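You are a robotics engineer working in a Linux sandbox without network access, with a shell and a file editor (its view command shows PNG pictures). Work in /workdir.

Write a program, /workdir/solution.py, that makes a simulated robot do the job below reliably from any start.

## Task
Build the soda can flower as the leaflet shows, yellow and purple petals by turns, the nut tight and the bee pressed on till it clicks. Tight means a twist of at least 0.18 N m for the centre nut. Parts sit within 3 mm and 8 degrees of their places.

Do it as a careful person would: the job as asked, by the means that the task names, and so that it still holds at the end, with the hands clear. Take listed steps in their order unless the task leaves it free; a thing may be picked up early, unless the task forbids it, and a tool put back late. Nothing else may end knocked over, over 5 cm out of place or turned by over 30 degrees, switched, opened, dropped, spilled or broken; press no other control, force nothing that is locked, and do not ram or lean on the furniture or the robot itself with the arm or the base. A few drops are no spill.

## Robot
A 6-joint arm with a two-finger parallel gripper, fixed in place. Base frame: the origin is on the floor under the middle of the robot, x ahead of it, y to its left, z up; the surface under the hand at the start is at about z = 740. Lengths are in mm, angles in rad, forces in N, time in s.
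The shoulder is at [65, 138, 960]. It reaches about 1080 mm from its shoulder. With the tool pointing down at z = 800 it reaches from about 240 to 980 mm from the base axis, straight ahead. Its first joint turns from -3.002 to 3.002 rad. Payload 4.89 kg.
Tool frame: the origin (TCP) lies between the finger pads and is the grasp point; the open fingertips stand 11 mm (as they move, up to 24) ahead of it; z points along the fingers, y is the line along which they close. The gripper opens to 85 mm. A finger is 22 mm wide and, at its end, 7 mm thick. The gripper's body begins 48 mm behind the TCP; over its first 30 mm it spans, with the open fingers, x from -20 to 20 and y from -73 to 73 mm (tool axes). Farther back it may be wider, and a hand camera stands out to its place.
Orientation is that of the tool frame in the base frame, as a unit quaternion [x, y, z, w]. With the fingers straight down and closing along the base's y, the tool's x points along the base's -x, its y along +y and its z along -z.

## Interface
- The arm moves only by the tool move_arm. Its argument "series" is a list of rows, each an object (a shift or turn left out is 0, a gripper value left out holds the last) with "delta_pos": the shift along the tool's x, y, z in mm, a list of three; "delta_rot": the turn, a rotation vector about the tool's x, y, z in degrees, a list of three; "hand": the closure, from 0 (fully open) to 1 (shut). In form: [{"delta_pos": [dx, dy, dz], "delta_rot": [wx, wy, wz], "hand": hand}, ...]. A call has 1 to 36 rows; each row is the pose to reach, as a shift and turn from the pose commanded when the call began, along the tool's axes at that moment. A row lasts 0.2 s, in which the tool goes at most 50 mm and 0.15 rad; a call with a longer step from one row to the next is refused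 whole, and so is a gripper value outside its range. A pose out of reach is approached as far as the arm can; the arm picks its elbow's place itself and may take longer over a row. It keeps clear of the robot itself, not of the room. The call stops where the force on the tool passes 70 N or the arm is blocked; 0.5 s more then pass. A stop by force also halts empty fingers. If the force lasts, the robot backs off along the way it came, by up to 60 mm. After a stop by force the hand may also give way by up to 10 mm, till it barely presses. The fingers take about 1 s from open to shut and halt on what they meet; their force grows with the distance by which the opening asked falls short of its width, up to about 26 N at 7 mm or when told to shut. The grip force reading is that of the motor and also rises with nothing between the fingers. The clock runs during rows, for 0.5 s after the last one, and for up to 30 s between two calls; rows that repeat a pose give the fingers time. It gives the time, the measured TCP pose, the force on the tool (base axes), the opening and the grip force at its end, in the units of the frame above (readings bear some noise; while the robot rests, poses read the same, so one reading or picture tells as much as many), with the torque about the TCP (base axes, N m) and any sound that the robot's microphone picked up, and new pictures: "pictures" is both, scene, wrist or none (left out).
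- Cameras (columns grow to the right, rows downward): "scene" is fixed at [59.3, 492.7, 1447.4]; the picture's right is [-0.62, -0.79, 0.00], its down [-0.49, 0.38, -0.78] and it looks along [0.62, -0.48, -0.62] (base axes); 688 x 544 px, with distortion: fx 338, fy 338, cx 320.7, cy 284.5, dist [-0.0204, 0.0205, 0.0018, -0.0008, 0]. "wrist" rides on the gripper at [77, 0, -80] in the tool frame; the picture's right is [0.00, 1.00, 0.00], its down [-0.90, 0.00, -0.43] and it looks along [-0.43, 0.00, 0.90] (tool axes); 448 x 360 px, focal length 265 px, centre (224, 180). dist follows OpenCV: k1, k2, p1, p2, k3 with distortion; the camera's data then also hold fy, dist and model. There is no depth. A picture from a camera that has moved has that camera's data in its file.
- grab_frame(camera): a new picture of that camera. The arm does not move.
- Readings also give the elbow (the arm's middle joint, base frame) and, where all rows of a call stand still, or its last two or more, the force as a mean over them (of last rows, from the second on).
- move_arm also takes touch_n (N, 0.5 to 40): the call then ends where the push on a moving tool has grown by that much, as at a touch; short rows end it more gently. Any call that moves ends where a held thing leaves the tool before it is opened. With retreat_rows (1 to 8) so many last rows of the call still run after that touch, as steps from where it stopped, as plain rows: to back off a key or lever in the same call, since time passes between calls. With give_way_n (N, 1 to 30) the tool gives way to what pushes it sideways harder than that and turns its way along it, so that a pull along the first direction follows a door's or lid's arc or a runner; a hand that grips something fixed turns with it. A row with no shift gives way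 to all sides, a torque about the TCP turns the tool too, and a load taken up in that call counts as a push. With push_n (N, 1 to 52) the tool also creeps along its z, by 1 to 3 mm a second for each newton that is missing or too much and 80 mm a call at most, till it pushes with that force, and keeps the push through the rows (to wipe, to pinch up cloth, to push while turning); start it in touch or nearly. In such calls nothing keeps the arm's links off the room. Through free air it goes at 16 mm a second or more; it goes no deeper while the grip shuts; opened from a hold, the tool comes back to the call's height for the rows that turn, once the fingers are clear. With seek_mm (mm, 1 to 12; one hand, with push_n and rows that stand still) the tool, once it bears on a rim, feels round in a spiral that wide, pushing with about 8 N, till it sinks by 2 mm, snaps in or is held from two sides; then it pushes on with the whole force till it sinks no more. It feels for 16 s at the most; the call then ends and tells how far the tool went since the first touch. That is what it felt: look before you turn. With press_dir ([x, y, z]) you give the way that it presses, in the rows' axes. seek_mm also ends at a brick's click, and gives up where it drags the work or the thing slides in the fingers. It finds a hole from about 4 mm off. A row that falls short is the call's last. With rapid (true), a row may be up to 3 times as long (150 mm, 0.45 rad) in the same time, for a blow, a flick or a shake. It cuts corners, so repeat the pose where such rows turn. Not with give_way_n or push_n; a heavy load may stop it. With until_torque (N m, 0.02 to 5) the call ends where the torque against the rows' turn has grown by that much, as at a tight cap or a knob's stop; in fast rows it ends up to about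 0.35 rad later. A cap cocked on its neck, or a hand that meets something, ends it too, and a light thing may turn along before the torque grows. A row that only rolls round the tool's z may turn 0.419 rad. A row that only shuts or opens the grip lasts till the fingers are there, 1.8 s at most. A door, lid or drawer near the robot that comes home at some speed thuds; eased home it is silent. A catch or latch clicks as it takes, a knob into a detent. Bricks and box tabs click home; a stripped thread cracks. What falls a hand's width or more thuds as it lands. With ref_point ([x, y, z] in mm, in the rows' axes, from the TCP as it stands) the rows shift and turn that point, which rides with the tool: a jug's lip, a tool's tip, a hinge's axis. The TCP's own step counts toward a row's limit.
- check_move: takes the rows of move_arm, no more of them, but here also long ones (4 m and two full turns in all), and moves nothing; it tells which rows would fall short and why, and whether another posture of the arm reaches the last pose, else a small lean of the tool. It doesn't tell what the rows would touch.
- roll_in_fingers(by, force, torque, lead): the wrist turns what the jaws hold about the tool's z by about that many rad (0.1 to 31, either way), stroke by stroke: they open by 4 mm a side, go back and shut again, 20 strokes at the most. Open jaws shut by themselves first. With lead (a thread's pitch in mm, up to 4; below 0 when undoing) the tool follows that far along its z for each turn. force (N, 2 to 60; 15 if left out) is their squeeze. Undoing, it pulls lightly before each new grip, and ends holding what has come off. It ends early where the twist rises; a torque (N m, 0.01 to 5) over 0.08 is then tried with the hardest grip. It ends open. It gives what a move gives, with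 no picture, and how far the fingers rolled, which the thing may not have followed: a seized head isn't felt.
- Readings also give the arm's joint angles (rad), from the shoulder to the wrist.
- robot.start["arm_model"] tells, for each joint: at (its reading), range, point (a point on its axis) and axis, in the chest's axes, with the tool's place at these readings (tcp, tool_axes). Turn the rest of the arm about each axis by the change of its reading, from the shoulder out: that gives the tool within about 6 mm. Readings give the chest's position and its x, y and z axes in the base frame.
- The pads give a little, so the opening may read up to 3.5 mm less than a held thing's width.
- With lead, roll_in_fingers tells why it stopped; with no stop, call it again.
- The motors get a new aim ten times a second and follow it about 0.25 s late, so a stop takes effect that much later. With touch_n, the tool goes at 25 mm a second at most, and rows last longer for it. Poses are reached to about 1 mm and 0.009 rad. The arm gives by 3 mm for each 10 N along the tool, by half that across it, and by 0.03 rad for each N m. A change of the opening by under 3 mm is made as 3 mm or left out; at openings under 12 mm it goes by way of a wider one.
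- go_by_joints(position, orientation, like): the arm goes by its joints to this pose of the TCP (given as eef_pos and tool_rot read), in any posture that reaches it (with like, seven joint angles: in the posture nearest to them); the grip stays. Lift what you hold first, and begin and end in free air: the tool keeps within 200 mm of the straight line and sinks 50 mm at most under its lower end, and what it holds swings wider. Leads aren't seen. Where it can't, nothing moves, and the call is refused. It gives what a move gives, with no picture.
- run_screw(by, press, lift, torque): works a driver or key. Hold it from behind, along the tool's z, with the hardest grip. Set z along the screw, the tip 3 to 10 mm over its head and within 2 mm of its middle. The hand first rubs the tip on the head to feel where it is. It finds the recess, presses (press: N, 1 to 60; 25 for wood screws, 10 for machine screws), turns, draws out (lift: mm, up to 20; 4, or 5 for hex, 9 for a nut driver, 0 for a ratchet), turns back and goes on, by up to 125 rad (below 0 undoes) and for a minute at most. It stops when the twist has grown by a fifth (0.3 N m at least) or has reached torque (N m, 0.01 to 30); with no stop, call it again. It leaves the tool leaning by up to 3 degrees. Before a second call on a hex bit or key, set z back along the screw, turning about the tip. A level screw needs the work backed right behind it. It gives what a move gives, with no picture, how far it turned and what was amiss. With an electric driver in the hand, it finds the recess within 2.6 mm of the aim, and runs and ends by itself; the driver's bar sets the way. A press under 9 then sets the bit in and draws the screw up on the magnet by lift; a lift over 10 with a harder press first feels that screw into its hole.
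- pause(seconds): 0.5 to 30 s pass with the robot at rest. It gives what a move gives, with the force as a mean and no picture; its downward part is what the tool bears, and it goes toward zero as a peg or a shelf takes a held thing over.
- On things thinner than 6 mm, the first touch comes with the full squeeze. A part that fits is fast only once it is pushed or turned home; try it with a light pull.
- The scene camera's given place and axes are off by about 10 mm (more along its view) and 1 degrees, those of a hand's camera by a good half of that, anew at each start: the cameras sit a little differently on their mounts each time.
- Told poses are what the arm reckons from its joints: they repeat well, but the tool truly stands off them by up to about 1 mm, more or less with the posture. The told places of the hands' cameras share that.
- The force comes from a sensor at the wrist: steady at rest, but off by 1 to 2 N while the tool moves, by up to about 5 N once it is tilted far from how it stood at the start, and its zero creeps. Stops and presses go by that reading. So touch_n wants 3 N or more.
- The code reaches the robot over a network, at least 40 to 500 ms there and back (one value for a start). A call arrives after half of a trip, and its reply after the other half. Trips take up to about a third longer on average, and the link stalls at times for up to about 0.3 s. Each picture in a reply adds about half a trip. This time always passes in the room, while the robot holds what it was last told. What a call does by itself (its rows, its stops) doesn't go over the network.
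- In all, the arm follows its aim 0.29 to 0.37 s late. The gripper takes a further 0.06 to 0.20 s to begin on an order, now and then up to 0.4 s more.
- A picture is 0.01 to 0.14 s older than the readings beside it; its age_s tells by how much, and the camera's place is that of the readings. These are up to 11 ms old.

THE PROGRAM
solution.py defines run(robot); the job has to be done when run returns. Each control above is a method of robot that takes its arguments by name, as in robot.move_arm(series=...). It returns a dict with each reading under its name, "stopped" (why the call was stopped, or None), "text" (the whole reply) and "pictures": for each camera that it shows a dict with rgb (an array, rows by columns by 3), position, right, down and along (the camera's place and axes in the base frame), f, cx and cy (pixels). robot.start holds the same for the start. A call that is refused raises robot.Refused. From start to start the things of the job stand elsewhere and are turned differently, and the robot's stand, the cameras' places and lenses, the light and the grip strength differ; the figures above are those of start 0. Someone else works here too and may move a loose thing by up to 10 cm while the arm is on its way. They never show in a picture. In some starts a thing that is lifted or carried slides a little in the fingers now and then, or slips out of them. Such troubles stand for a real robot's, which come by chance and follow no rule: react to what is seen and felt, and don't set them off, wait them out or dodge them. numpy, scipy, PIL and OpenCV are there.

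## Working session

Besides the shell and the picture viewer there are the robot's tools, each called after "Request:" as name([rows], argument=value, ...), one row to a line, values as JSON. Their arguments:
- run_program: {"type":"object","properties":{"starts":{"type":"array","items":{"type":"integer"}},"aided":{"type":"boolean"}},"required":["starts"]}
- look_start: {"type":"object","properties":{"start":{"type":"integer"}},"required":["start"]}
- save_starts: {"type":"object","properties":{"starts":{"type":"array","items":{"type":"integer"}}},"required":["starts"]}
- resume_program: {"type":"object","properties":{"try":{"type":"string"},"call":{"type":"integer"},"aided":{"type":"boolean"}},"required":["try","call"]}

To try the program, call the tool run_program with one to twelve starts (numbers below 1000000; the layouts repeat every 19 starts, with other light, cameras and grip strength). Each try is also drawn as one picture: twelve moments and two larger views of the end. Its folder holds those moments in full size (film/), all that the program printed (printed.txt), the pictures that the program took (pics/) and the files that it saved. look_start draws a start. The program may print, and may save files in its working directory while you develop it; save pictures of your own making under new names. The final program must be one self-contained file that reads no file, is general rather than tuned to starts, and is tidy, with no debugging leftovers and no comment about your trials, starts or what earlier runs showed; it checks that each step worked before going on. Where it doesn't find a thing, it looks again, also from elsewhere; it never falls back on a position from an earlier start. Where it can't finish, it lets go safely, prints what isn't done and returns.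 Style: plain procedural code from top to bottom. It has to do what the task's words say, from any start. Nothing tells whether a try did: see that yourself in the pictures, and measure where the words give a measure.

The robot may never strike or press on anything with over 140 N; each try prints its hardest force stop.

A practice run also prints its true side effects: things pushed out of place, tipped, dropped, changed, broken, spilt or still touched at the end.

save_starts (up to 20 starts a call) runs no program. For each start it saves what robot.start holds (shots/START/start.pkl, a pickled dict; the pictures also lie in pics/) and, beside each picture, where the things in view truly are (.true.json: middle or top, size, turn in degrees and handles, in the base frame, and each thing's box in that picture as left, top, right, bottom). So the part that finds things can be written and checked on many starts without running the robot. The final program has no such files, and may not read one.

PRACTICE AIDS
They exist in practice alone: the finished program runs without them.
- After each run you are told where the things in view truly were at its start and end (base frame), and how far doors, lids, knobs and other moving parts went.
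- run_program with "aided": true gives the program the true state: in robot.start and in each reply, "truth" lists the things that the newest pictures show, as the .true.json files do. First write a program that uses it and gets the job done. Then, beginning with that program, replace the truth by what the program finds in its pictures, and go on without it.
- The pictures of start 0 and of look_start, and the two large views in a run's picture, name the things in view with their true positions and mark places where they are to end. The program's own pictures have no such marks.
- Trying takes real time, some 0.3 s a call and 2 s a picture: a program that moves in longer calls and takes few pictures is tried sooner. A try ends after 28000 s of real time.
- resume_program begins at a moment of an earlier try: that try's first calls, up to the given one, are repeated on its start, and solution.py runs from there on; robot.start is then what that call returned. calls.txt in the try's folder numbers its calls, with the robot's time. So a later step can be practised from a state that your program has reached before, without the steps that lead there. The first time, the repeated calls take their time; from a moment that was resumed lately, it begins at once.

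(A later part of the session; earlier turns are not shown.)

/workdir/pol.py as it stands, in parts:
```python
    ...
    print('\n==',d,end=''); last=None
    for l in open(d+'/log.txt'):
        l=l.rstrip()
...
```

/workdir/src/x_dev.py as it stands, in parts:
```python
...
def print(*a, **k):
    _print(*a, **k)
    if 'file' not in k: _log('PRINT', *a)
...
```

```bash
cd /workdir
cat > sb.py <<'E'
import sys
# sb.py run pattern before [which]
L=open('runs/'+sys.argv[1].replace('/','_start')+'/log.txt').read().split('\n')
I=[i for i,l in enumerate(L) if l.startswith('PRINT') and sys.argv[2] in l]
i=I[int(sys.argv[4]) if len(sys.argv)>4 else 0]; print('--',sys.argv[1])
for l in L[i-int(sys.argv[3]):i+1]: print(l.strip()[:150])
E
python3 sb.py 022/6 slid 7; python3 sb.py 022/6 slipped 6; python3 sb.py 022/16 slipped 4; python3 sb.py 022/1 slipped 4; python3 sb.py 022/10 'hub has' 4;python3 sb.py 022/3 'hub has' 4; python3 sb.py 022/15 'hub has' 4; python3 sb.py 022/15 'flower is' 5;python3 sb.py 022/16 'flower is' 5; python3 sb.py 022/2 bee 6; python3 sb.py 022/0 bee 6; python3 sb.py 022/10 calyx 5;python3 sb.py 022/16 calyx 5; python3 sb.py 022/3 leaves 5
```

```text
-- 022/6
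#73 152s move  (426.9 -166.1 785.5) (-48 0 0) F (0.3 0.4 -0.3) g 16.1
#74 153s move  (426.4 -165.8 815.2) (-48 0 -0) F (-0.1 0.0 -0.4) g 16.1
thread
#75 156s move  (679.6 -203.3 984.8) (-36 0 0) F (-0.1 0.3 -0.3) g 15.6 PIC
held before (0.1 0.0 29.4)(47.8 -0.1 -0.0)
fit23 share 0.32 (679.6 -203.2 955.4)(12.3 0.2 0.3) moved (0.2 -0.1 0.0) (0.1 0.1 0.0)
held after  (0.1 0.0 29.4)(47.8 -0.1 -0.0)
PRINT Setback: the spacer has slid in the fingers
-- 022/6
#138 282s move T (431.3 -451.5 768.4) (-60 0 0) F (0.2 -0.2 0.3) g 34.0
#139 284s move  (431.3 -451.5 768.5) (-60 0 0) F (0.2 0.0 0.6) g 16.8
#140 286s move  (431.5 -451.7 784.5) (-60 0 0) F (0.0 -0.5 -0.5) g 16.8
#141 287s move  (431.5 -451.9 814.8) (-60 0 0) F (0.0 -0.3 -0.5) g 16.8
thread
#142 289s move  (596.1 -284.5 926.7) (-36 0 -0) F (-0.6 -0.8 -0.2) g 0.0 PIC stopped in row 6: the held thing left the tool; the commanded pose is now
PRINT Setback: the spacer slipped out of the fingers
-- 022/16
#396 904s move  (520.0 -510.3 782.2) (-60 0 0) F (0.8 -1.4 -0.5) g 52.0
#397 905s move  (519.6 -509.9 812.4) (-60 0 0) F (0.4 -0.9 -1.0) g 52.0
thread
#398 906s move  (520.5 -510.3 823.2) (-60 0 0) F (0.1 -0.9 -0.4) g 47.5 PIC stopped in row 1: the held thing left the tool; the commanded pose is now 
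PRINT Setback: the dome slipped out of the fingers
-- 022/1
#90 203s move  (843.8 -376.4 783.9) (-98 0 0) F (-0.2 -0.1 -0.1) g 18.0
#91 205s move  (843.4 -376.3 813.8) (-98 0 -0) F (-0.1 0.8 -0.5) g 18.0
thread
#92 208s move  (828.6 -251.1 984.1) (-66 -0 -0) F (0.0 0.1 0.7) g 0.0 PIC stopped in row 10: the held thing left the tool; the commanded pose is now t
PRINT Setback: the leaves slipped out of the fingers
-- 022/10
#162 339s move  (913.8 -129.9 995.8) (-12 0 -0) F (-0.4 0.4 -0.2) g 23.9 PIC
held before (-0.5 0.0 39.7)(48.2 -0.2 -0.2)
fit56 share 0.42 (914.3 -130.1 956.1)(35.2 -0.3 -0.2) moved (0.2 -0.1 0.0) (0.1 -0.2 -0.7)
held after  (-0.5 0.0 39.7)(48.2 -0.2 -0.2)
PRINT Setback: the hub has slid in the fingers
-- 022/3
#173 380s move  (756.2 -60.8 995.6) (-11 -0 -0) F (0.1 -0.5 -1.8) g 24.0 PIC
held before (0.1 0.0 40.0)(47.9 0.3 0.0)
fit58 share 0.79 (755.3 -60.7 953.4)(38.6 -0.2 -0.3) moved (-1.1 0.1 -2.2) (0.1 -0.1 1.4)
held after  (1.2 -0.1 42.2)(49.3 0.1 0.0)
PRINT Setback: the hub has slid in the fingers
-- 022/15
#183 434s move  (828.6 -105.2 995.9) (-13 -0 -0) F (0.4 -0.6 -0.5) g 24.1 PIC
held before (-0.5 0.0 39.6)(47.9 -0.1 0.1)
fit62 share 0.43 (829.0 -105.4 956.4)(34.6 -0.2 -0.3) moved (-0.1 0.0 0.1) (0.0 -0.1 -0.9)
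held after  (-0.5 0.0 39.6)(47.9 -0.1 0.1)
PRINT Setback: the hub has slid in the fingers
-- 022/15
held before (0.1 0.0 27.3)(179.9 -0.0 0.2)
fit34 share 0.87 (830.6 -91.7 955.8)(179.8 0.1 0.1) moved (-0.4 -0.1 -0.1) (-0.0 -0.1 -0.0)
held after  (0.5 -0.1 27.4)(179.8 0.1 0.2)
fit35 share 0.41 (767.1 -92.1 740.0)(0.0 -0.0 0.0) moved (-1.3 -0.5 0.0) (0.0 -0.0 0.0)
track False (768.4 -91.5 740.0) truth stem sta (769.0 -92.0 837.0) yaw 162.0 tilt 0
PRINT Setback: the flower is not where it was
-- 022/16
held before (0.2 0.0 29.2)(23.8 -0.1 -0.0)
fit9 share 0.71 (651.5 -248.4 955.3)(-5.3 0.3 0.4) moved (-0.1 -0.0 -0.1) (0.3 0.5 0.0)
held after  (0.3 -0.1 29.4)(23.8 0.4 0.2)
fit10 share 0.45 (617.5 -228.8 739.9)(-0.0 0.0 0.0) moved (-0.2 0.8 -0.1) (0.0 0.0 -0.0)
track False (617.6 -229.6 740.0) truth stem sta (619.0 -229.0 837.0) yaw -86.0 tilt 0
PRINT Setback: the flower is not where it was
-- 022/2
fit6 share 0.60 (692.3 -300.1 740.0)(43.2 0.0 0.0) moved (-1.0 -0.9 -0.0) (-0.0 0.0 1.3)
recheck 0.73
#36 92s move  (691.9 -300.7 833.3) (44 0 -0) F (0.5 0.5 0.1) g 65.5
#37 93s move  (692.1 -300.6 795.1) (44 0 -0) F (-0.2 0.8 0.9) g 65.5 PIC
fit7 share 0.59 (692.4 -300.1 739.9)(43.6 0.0 0.0) moved (0.0 0.1 -0.0) (-0.0 0.0 -0.2)
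fit8 share 0.56 (692.5 -300.1 739.9)(43.8 0.0 0.0) moved (-0.8 -1.0 -0.0) (-0.0 0.0 0.7)
PRINT Setback: the bee is not where it was
-- 022/0
#357 800s move  (493.2 37.2 833.0) (-6 -0 0) F (1.1 0.5 0.3) g 66.0 PIC
fit130 share 0.62 (491.7 37.5 739.9)(-6.2 0.0 -0.0) moved (-0.8 0.4 -0.0) (-0.0 0.0 -0.1)
fit131 share 0.60 (491.7 37.6 739.9)(-6.6 0.0 -0.0) moved (-1.0 0.3 -0.0) (-0.0 -0.0 0.3)
recheck 0.79 truth purple p (459.0 78.0 754.0) yaw -176.0 tilt 90
#358 802s move  (491.6 36.9 833.1) (-6 -0 0) F (1.2 -0.1 0.6) g 66.0
#359 803s move  (493.2 36.8 805.8) (-7 -3 -0) F (-4.4 -0.2 26.3) g 66.0 PIC
PRINT Setback: the hand met something over the bee
-- 022/10
recheck 0.99 truth five-poi (711.0 -201.0 748.0) yaw -19.0 tilt 0
#116 244s move  (708.2 -199.5 833.1) (-32 0 0) F (-0.1 0.5 0.4) g 31.3
#117 246s move  (707.6 -199.2 794.6) (-32 0 0) F (-0.2 0.5 0.6) g 31.3 PIC
fit42 share 0.55 (707.6 -199.5 739.8)(52.6 -0.0 0.0) moved (0.0 0.0 -0.0) (0.0 0.0 -0.0)
fit43 share 0.37 (707.2 -200.4 739.8)(54.4 -0.0 0.0) moved (0.2 2.4 -0.0) (0.0 0.0 -0.4)
PRINT Setback: the calyx is not where it was
-- 022/16
STEP calyx124 calyx #145
pick calyx (809.1 -507.4 739.8)(48.6 -0.0 0.0)
#146 326s move  (809.3 -507.4 832.7) (-47 0 -0) F (0.2 -0.4 -0.1) g 28.8 PIC
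fit47 share 0.02 (808.5 -506.9 739.8)(49.3 -0.0 0.0) moved (-0.7 0.5 0.0) (-0.0 -0.0 0.7)
fit48 share 0.05 (805.5 -505.4 739.8)(44.4 -0.0 0.0) moved (0.7 0.8 -0.0) (-0.0 0.0 -1.1)
PRINT Setback: the calyx is not where it was
-- 022/3
STEP leaves96 leaves #97
pick leaves (651.0 -454.9 739.9)(82.2 -0.0 -0.0)
#98 217s move  (649.8 -454.1 826.7) (-98 0 -0) F (0.0 -0.1 0.2) g 33.9 PIC
fit30 share 0.00 (650.9 -454.9 739.9)(82.2 -0.0 -0.0) moved (-0.1 0.0 0.0) (-0.0 -0.0 0.0)
fit31 share 0.00 (650.8 -453.8 739.9)(82.0 -0.0 -0.0) moved (0.2 0.5 -0.0) (-0.0 0.0 0.0)
PRINT Setback: the leaves is not where it was
```

```bash
cd /workdir && wc -l src/*.py && cat build.sh
```

```text
   14 src/10_head.py
  191 src/20_motion.py
  196 src/30_vision.py
  196 src/40_parts.py
  133 src/50_survey.py
  232 src/60_plan.py
  352 src/70_actions.py
   81 src/80_run.py
   22 src/exp_survey.py
   14 src/exp_util.py
   74 src/x_dev.py
   46 src/x_exp1.py
   23 src/x_exp2.py
   26 src/x_exp3.py
 1600 total
#!/bin/bash
cd /workdir; cat src/[0-9]*.py > solution.py; [ "$1" = dev ] && cat src/x_dev.py >> solution.py; python3 -c "import ast;ast.parse(open('solution.py').read())"; wc -l solution.py
```

```bash
cd /workdir && cat src/10_head.py src/20_motion.py src/30_vision.py
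```

```text
"""Builds the soda can flower with one arm and its wrist camera.

Lengths are in mm, angles in degrees unless a name says otherwise. A pose is a
pair (position, rotation matrix) in the base frame.
"""
from types import SimpleNamespace

import cv2
import numpy as np
from scipy.optimize import least_squares
from scipy.spatial import cKDTree
from scipy.spatial.distance import cdist
from scipy.spatial.transform import Rotation

# ---------------------------------------------------------------- geometry

UP = np.array([0.0, 0.0, 1.0])
TOOL_DOWN = np.diag([-1.0, 1.0, -1.0])
CAMERA_AT = np.array([77.0, 0.0, -80.0])
CAMERA_AXES = np.array([[0.0, 1.0, 0.0], [-0.9028, 0.0, -0.43], [-0.43, 0.0, 0.9028]]).T

state = SimpleNamespace()


class Stuck(Exception):
    """The job cannot go on."""


class Setback(Exception):
    """A step did not work, or a thing is not where it was; a new look round may help."""


def unit(v):
    return v / (np.linalg.norm(v, axis=-1, keepdims=True) + 1e-12)


def wrap(angle, period=360.0):
    return (angle + period / 2) % period - period / 2


def turn(vector):
    """Rotation matrix of a rotation vector in degrees."""
    return Rotation.from_rotvec(np.radians(vector)).as_matrix()


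def heading(v):
    return np.degrees(np.arctan2(v[1], v[0]))


def spoke(angle):
    """Level unit vectors at these headings."""
    a = np.radians(angle)
    return np.stack([np.cos(a), np.sin(a), 0.0 * a], -1)


def angle_between(a, b):
    return np.degrees(np.arccos(np.clip(unit(a) @ unit(b), -1, 1)))


def level(point, z):
    return np.array([point[0], point[1], z], float)


def apart(a, b):
    return np.hypot(a[0] - b[0], a[1] - b[1])


def attitude(yaw, pitch=0.0, roll=0.0):
    return turn([0, 0, yaw]) @ turn([0, pitch, 0]) @ turn([roll, 0, 0])


def compose(outer, inner):
    return outer[0] + outer[1] @ inner[0], outer[1] @ inner[1]


def inverse(pose):
    return -pose[1].T @ pose[0], pose[1].T


def shifted(pose, shift):
    return pose[0] + shift, pose[1]


def backed(pose, distance):
    """The tool pose drawn back along its fingers."""
    return shifted(pose, -distance * pose[1][:, 2])


def swing(a, b):
    """The angle between two orientations."""
    return np.degrees(np.arccos(np.clip((np.trace(a.T @ b) - 1) / 2, -1, 1)))


def downward(yaw=0.0, pitch=0.0):
    """Tool pointing down; its camera looks along the heading yaw, raised by pitch."""
    return attitude(yaw, -pitch) @ TOOL_DOWN


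def fingertip(gap):
    """How far the fingertips stand ahead of the TCP at this opening."""
    return np.interp(gap, [0, 14, 26, 43, 60, 85], [24.0, 24.1, 23.7, 22.2, 19.0, 11.0])


# ---------------------------------------------------------------- arm

def arm_posture(p, R):
    """First and last joint angle, spare reach, and points along the wrist and forearm."""
    centre = p - 242 * R[:, 2]
    out = centre - state.shoulder
    first = heading(out) - np.degrees(np.arcsin(min(1.0, 133.5 / np.hypot(out[0], out[1]))))
    side = spoke(first + 90)
    inward = unit(np.cross(side, R[:, 2]))
    last = np.degrees(np.arctan2(np.cross(inward, R[:, 0]) @ R[:, 2], inward @ R[:, 0]))
    knuckle = centre + 100 * inward
    forearm_end = knuckle - 133.5 * side
    span = np.linalg.norm(forearm_end - state.shoulder)
    links = np.array([centre, knuckle, knuckle - 70 * side, forearm_end])
    return first, last, min(812 - span, span - 190), links


def lean_and_yaw(p, R):
    """Splits an orientation into a lean from the vertical and a yaw that the last joint can follow."""
    axis = np.cross(-UP, R[:, 2])
    lean = unit(axis) * angle_between(-UP, R[:, 2])
    yaw = heading((turn(-lean) @ R @ TOOL_DOWN)[:, 0])
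    first, last, _, _ = arm_posture(p, R)
    return lean, first - last + wrap(yaw - first + last)


def poses_between(start, end, step=45.0):
    (p0, R0), (p1, R1) = start, end
    lean0, yaw0 = lean_and_yaw(p0, R0)
    lean1, yaw1 = lean_and_yaw(p1, R1)
    sweep = np.linalg.norm(lean1 - lean0) + abs(yaw1 - yaw0)
    count = int(max(1, np.ceil(np.linalg.norm(p1 - p0) / step), np.ceil(sweep / 7.8)))
    return [(p0 + s * (p1 - p0), turn(lean0 + s * (lean1 - lean0)) @ downward(yaw0 + s * (yaw1 - yaw0)))
            for s in np.arange(1, count + 1) / count]


def tool_pose():
    return np.array(state.reply["eef_pos"], float), Rotation.from_quat(state.reply["tool_rot"]).as_matrix()


def finger_gap():
    return state.reply["finger_gap"]


def take_reply(reply, aim=None):
    """Keeps the reply and follows the commanded pose, which the rows are counted from."""
    state.reply = reply
    p, R = tool_pose()
    if aim is None or reply["stopped"] or np.linalg.norm(p - aim[0]) > 2.5:
        state.aim = (p, R)
    else:
        drift = Rotation.from_matrix(R @ aim[1].T).as_rotvec(degrees=True)
        state.aim = (aim[0] + 0.3 * (p - aim[0]), turn(0.3 * drift) @ aim[1])
    return reply


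def run_poses(poses, gap=None, look=False, **options):
    """Drives through the poses; tells whether the arm got to the end."""
    for begin in range(0, len(poses), 36):
        p0, R0 = state.aim
        part = poses[begin:begin + 36]
        rows = [{"delta_pos": (R0.T @ (p - p0)).tolist(),
                 "delta_rot": Rotation.from_matrix(R0.T @ R).as_rotvec(degrees=True).tolist()} for p, R in part]
        if gap is not None:
            for row in rows:
                row["hand"] = float(np.clip(1 - gap / 85, 0, 1))
        pictures = "wrist" if look and begin + 36 >= len(poses) else "none"
        reply = take_reply(state.robot.move_arm(series=rows, pictures=pictures, **options), part[-1])
        if state.load and "left the tool" in (reply["stopped"] or ""):
            raise Setback("the " + state.load.kind + " slipped out of the fingers")
        if reply["stopped"] or np.linalg.norm(tool_pose()[0] - part[-1][0]) > 8:
            return False
    return True


def move(pose, step=45.0, **options):
    """Straight move of the TCP."""
    poses = poses_between(state.aim, pose, step)
    return run_poses(poses + poses[-1:], **options)


def feel(pose, step=4.5, force=4):
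    """Slow straight move that ends at a touch; tells whether it met nothing."""
    return run_poses(poses_between(state.aim, pose, step), touch_n=force)


def settle(pose, point):
    """Brings a point that rides with the tool exactly over its place; the joints stick, so they are eased off and back."""
    move(pose, step=8)
    for attempt in range(10):
        p, R = tool_pose()
        error = level(p + R @ point - pose[0] - pose[1] @ point, 0)
        if np.linalg.norm(error) < 0.28 + 0.02 * attempt:
            break
        run_poses([shifted(pose, (2 + 0.4 * attempt) * unit(error) + 1.5 * UP), pose, pose])


def set_gap(gap, look=False):
    run_poses([state.aim], gap=gap, look=look)
    return finger_gap()


# ---------------------------------------------------------------- pictures

# Colours as (log red/green, log blue/green, log green), each relative to the table top.
PALETTE = {
    "table": [(0.0, 0.0, 0.1), (0.0, -0.01, -0.35), (0.01, -0.01, -0.8)],
    "white": [(0.11, 0.11, 0.3)],
    "grey": [(0.125, 0.08, -0.15), (0.12, 0.08, -0.5)],
    "wood": [(0.25, -0.17, 0.15), (0.17, -0.06, 0.25), (0.31, -0.33, -0.3), (0.2, -0.42, -0.45)],
    "yellow": [(0.2, -1.2, -0.1), (0.13, -0.62, 0.25)],
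    "green": [(-0.62, -0.46, -0.2), (-0.4, -0.25, -0.9), (-0.3, -0.27, 0.0)],
    "purple": [(0.45, 0.65, -0.85), (0.3, 0.42, 0.0)],
    "brown": [(0.35, 0.0, -0.85), (0.25, 0.05, -0.7), (0.26, -0.05, -1.2)],
    "clay": [(0.62, -0.3, -0.2)],
    "black": [(0.12, 0.08, -1.55)],
}
FLAGS = {name: 1 << index for index, name in enumerate([*PALETTE, "dark", "hidden"])}
HIDDEN = FLAGS["hidden"]


def log_colours(rgb):
    red, green, blue = cv2.split(np.log(rgb.astype(np.float32) + 12))
    return cv2.merge([red - green, blue - green, green])


def table_tint(pictures):
    """The commonest greenish tint in the pictures."""
    tints = np.concatenate([log_colours(rgb[:220:4, ::4]).reshape(-1, 3)[:, :2] for rgb in pictures])
    tint = np.median(tints[(tints[:, 0] < 0) & (tints[:, 1] < 0.05)], 0)
    return np.median(tints[np.linalg.norm(tints - tint, axis=1) < 0.06], 0)


def colour_labels(rgb):
    """Flags each pixel with its nearest colour, and as dark where it is darker than all round it."""
    colours = log_colours(cv2.GaussianBlur(rgb, (0, 0), 0.6))
    colours[..., :2] -= state.tint
    table = np.hypot(colours[..., 0], colours[..., 1]) < 0.06
    colours[..., 2] -= np.percentile(colours[table, 2], 60) if table.sum() > 500 else np.log(170)
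    scale = np.float32([1.0, 0.6, 0.25])
    samples = np.float32([sample for name in PALETTE for sample in PALETTE[name]]) * scale
    owner = np.uint16([FLAGS[name] for name in PALETTE for _ in PALETTE[name]])
    nearness = (colours * scale).reshape(-1, 3) @ samples.T - (samples ** 2).sum(1) / 2
    light = cv2.GaussianBlur(rgb.max(2), (0, 0), 0.6)
    dark = light < 0.68 * cv2.morphologyEx(light, cv2.MORPH_CLOSE, disc(13))
    return owner[nearness.argmax(1)].reshape(rgb.shape[:2]) | np.uint16(FLAGS["dark"]) * dark


def take_view(reply):
    """The wrist picture of a reply, with its colour labels and the pose of tool and camera."""
    picture = reply["pictures"]["wrist"]
    told = np.column_stack([picture["right"], picture["down"], picture["along"]])
    view = SimpleNamespace(p=np.array(reply["eef_pos"], float), R=Rotation.from_matrix(told @ CAMERA_AXES.T).as_matrix(),
                           gap=reply["finger_gap"], f=picture["f"], middle=np.array([picture["cx"], picture["cy"]]),
                           smooth=cv2.GaussianBlur(picture["rgb"].astype(np.float32), (0, 0), 0.7),
                           labels=colour_labels(picture["rgb"]))
    place_camera(view, state.mount)
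    half, tip = view.gap / 2, fingertip(view.gap)
    for side in (-1, 1):
        corners = [(x, side * y, z) for x in (-12, 12) for y, z in
                   [(half - 0.7, tip + 1), (half + 8.5, tip + 1), (half + 20, tip - 50), (half - 0.7, tip - 50)]]
        pixels = np.round(project(view, view.p + np.array(corners) @ view.R.T)).astype(np.int32)
        cv2.fillConvexPoly(view.labels, cv2.convexHull(pixels), HIDDEN)
    view.labels[[0, -1]] = view.labels[:, [0, -1]] = HIDDEN
    return view


def place_camera(view, mount):
    """Sets the view's camera by the mount's error: a shift and a turn in the camera's own axes."""
    axes = view.R @ CAMERA_AXES
    view.eye = view.p + view.R @ CAMERA_AT + axes @ mount[:3]
    view.axes = axes @ turn(mount[3:])


def project(view, points):
    local = (points - view.eye) @ view.axes
    return view.middle + view.f * local[..., :2] / np.maximum(local[..., 2:], 1.0)


def on_level(view, pixels, z):
    """Where the lines of sight through these pixels meet the height z."""
    rays = np.insert((pixels - view.middle) / view.f, 2, 1.0, axis=-1) @ view.axes.T
    return view.eye + rays * (z - view.eye[2]) / np.minimum(rays[..., 2:], -0.05)


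def labels_at(view, points):
    pixels = (project(view, points) + 0.5).astype(np.int32)
    rows, columns = view.labels.shape
    return view.labels[pixels[..., 1].clip(0, rows - 1), pixels[..., 0].clip(0, columns - 1)]


def among(labels, names):
    return labels & sum(FLAGS[name] for name in names.split()) > 0


def disc(radius):
    return cv2.getStructuringElement(cv2.MORPH_ELLIPSE, (2 * radius + 1, 2 * radius + 1))


def blobs(view, names, z, least, most):
    """Middles of the patches of these colours that cover so many square mm at the height z."""
    mask = cv2.morphologyEx(among(view.labels, names).astype(np.uint8), cv2.MORPH_OPEN, np.ones((2, 2), np.uint8))
    found = []
    for contour in cv2.findContours(mask, cv2.RETR_LIST, cv2.CHAIN_APPROX_SIMPLE)[0]:
        if len(contour) > 2 and cv2.contourArea(contour, oriented=True) < 0:
            rim = on_level(view, cv2.convexHull(contour)[:, 0].astype(float), z)
            moments = cv2.moments(rim[:, :2].astype(np.float32))
            if least < moments["m00"] < most:
                found.append([moments["m10"] / moments["m00"], moments["m01"] / moments["m00"], z])
    return found


# ---------------------------------------------------------------- fitting shapes to pictures

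def colour_match(marks, positions, rotations, views):
    """For each pose, how well every group of marked points shows its colours: 0 to 1."""
    score = np.ones(len(positions))
    for points, names in marks:
        world = points @ rotations.transpose(0, 2, 1) + positions[:, None]
        labels = np.concatenate([labels_at(view, world) for view in views], 1)
        seen = np.maximum((labels != HIDDEN).sum(1), 0.5 * len(points))
        score *= 0.03 + 0.97 * among(labels, names).sum(1) / seen
    return score ** (1 / len(marks))


def pose_match(marks, pose, views):
    return colour_match(marks, pose[0][None], pose[1][None], views)[0]


def search_pose(marks, guesses, views, spread, frame=np.eye(3), tries=160):
    """Random search round the best guess; spread holds three shifts and three turns in the frame's axes."""
    positions, rotations = np.array([g[0] for g in guesses]), np.array([g[1] for g in guesses])
    best = colour_match(marks, positions, rotations, views).argmax()
    p, R = positions[best], rotations[best]
    random = np.random.default_rng(0)
    for share in (1.0, 0.7, 0.45, 0.3, 0.18):
        steps = random.normal(size=(tries, 6)) * spread * share
        steps[0] = 0
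        steps = (steps.reshape(-1, 3) @ frame.T).reshape(-1, 6)
        scores = colour_match(marks, p + steps[:, :3], turn(steps[:, 3:]) @ R, views)
        step = steps[scores >= max(np.sort(scores)[-8], scores.max() - 0.04)].mean(0)
        p, R = p + step[:3], turn(step[3:]) @ R
    return pose_match(marks, (p, R), views), (p, R)


def edges_near(view, points, tangents, reach):
    """The strongest edge within reach pixels across each point: its pixel, normal and weight."""
    pixels = project(view, points)
    normals = unit(project(view, points + 0.1 * tangents) - pixels)[:, ::-1] * [-1, 1]
    steps = np.arange(-reach - 1, reach + 1.01, 0.25)
    grid = (pixels[:, None] + normals[:, None] * steps[:, None]).astype(np.float32)
    profile = cv2.remap(view.smooth, grid[..., 0], grid[..., 1], cv2.INTER_CUBIC)
    slope, steps = np.linalg.norm(profile[:, 8:] - profile[:, :-8], axis=2), steps[4:-4]
    peak = (slope * np.exp(-(steps / reach) ** 2 / 2)).argmax(1)
    strength = slope[np.arange(len(peak)), peak]
    crest = (abs(steps - steps[peak][:, None]) <= 1) * np.maximum(slope - 0.6 * strength[:, None], 0) + 1e-9
    offset = (crest * steps).sum(1) / crest.sum(1)
    weight = np.clip((strength - 8) / 35, 0, 1) * (abs(steps[peak]) < reach)
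    return pixels + normals * offset[:, None], normals, weight


def visible_outline(outline, pose, view):
    """Points and tangents of the outline, in the base frame, that the fingers leave in view."""
    p, R = pose
    points, tangents = outline(R.T @ (view.eye - p))
    points, tangents = points @ R.T + p, tangents @ R.T
    seen = labels_at(view, points) != HIDDEN
    return points[seen], tangents[seen]


def fit_pose(outline, guess, views, spread, frame=np.eye(3), reaches=(4, 3, 2, 1.5)):
    """Fits the outline to the edges in the views; gives the share of it that lies on an edge, and the pose."""
    prior = np.kron(np.eye(2), frame) * spread
    x, pose, share = np.zeros(6), guess, 0.0
    for reach in reaches:
        rows, errors, weights = [], [], []
        for view in views:
            points, tangents = visible_outline(outline, pose, view)
            if len(points):
                pixels, normals, weight = edges_near(view, points, tangents, reach)
                here = project(view, points)
                pull = np.stack([((project(view, points + 0.01 * e) - here) * normals).sum(1) * 100 for e in np.eye(3)], 1)
                rows.append(np.hstack([pull, np.radians(np.cross(points - pose[0], pull))]) @ prior)
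                errors.append(((pixels - here) * normals).sum(1))
                weights.append(weight)
        if sum(map(len, rows)) < 12:
            return 0.0, guess
        rows, weights = np.vstack(rows), np.concatenate(weights)
        targets = np.concatenate(errors) + rows @ x
        for scale in (reach / 2, reach / 3, reach / 4, reach / 4):
            trust = weights / (1 + ((targets - rows @ x) / scale) ** 2)
            x = np.linalg.solve(rows.T * trust @ rows + np.eye(6), rows.T @ (trust * targets))
        step = prior @ x
        pose = guess[0] + step[:3], turn(step[3:]) @ guess[1]
        share = np.mean((abs(targets - rows @ x) < 0.9) & (weights > 0.15))
    return share, pose
```

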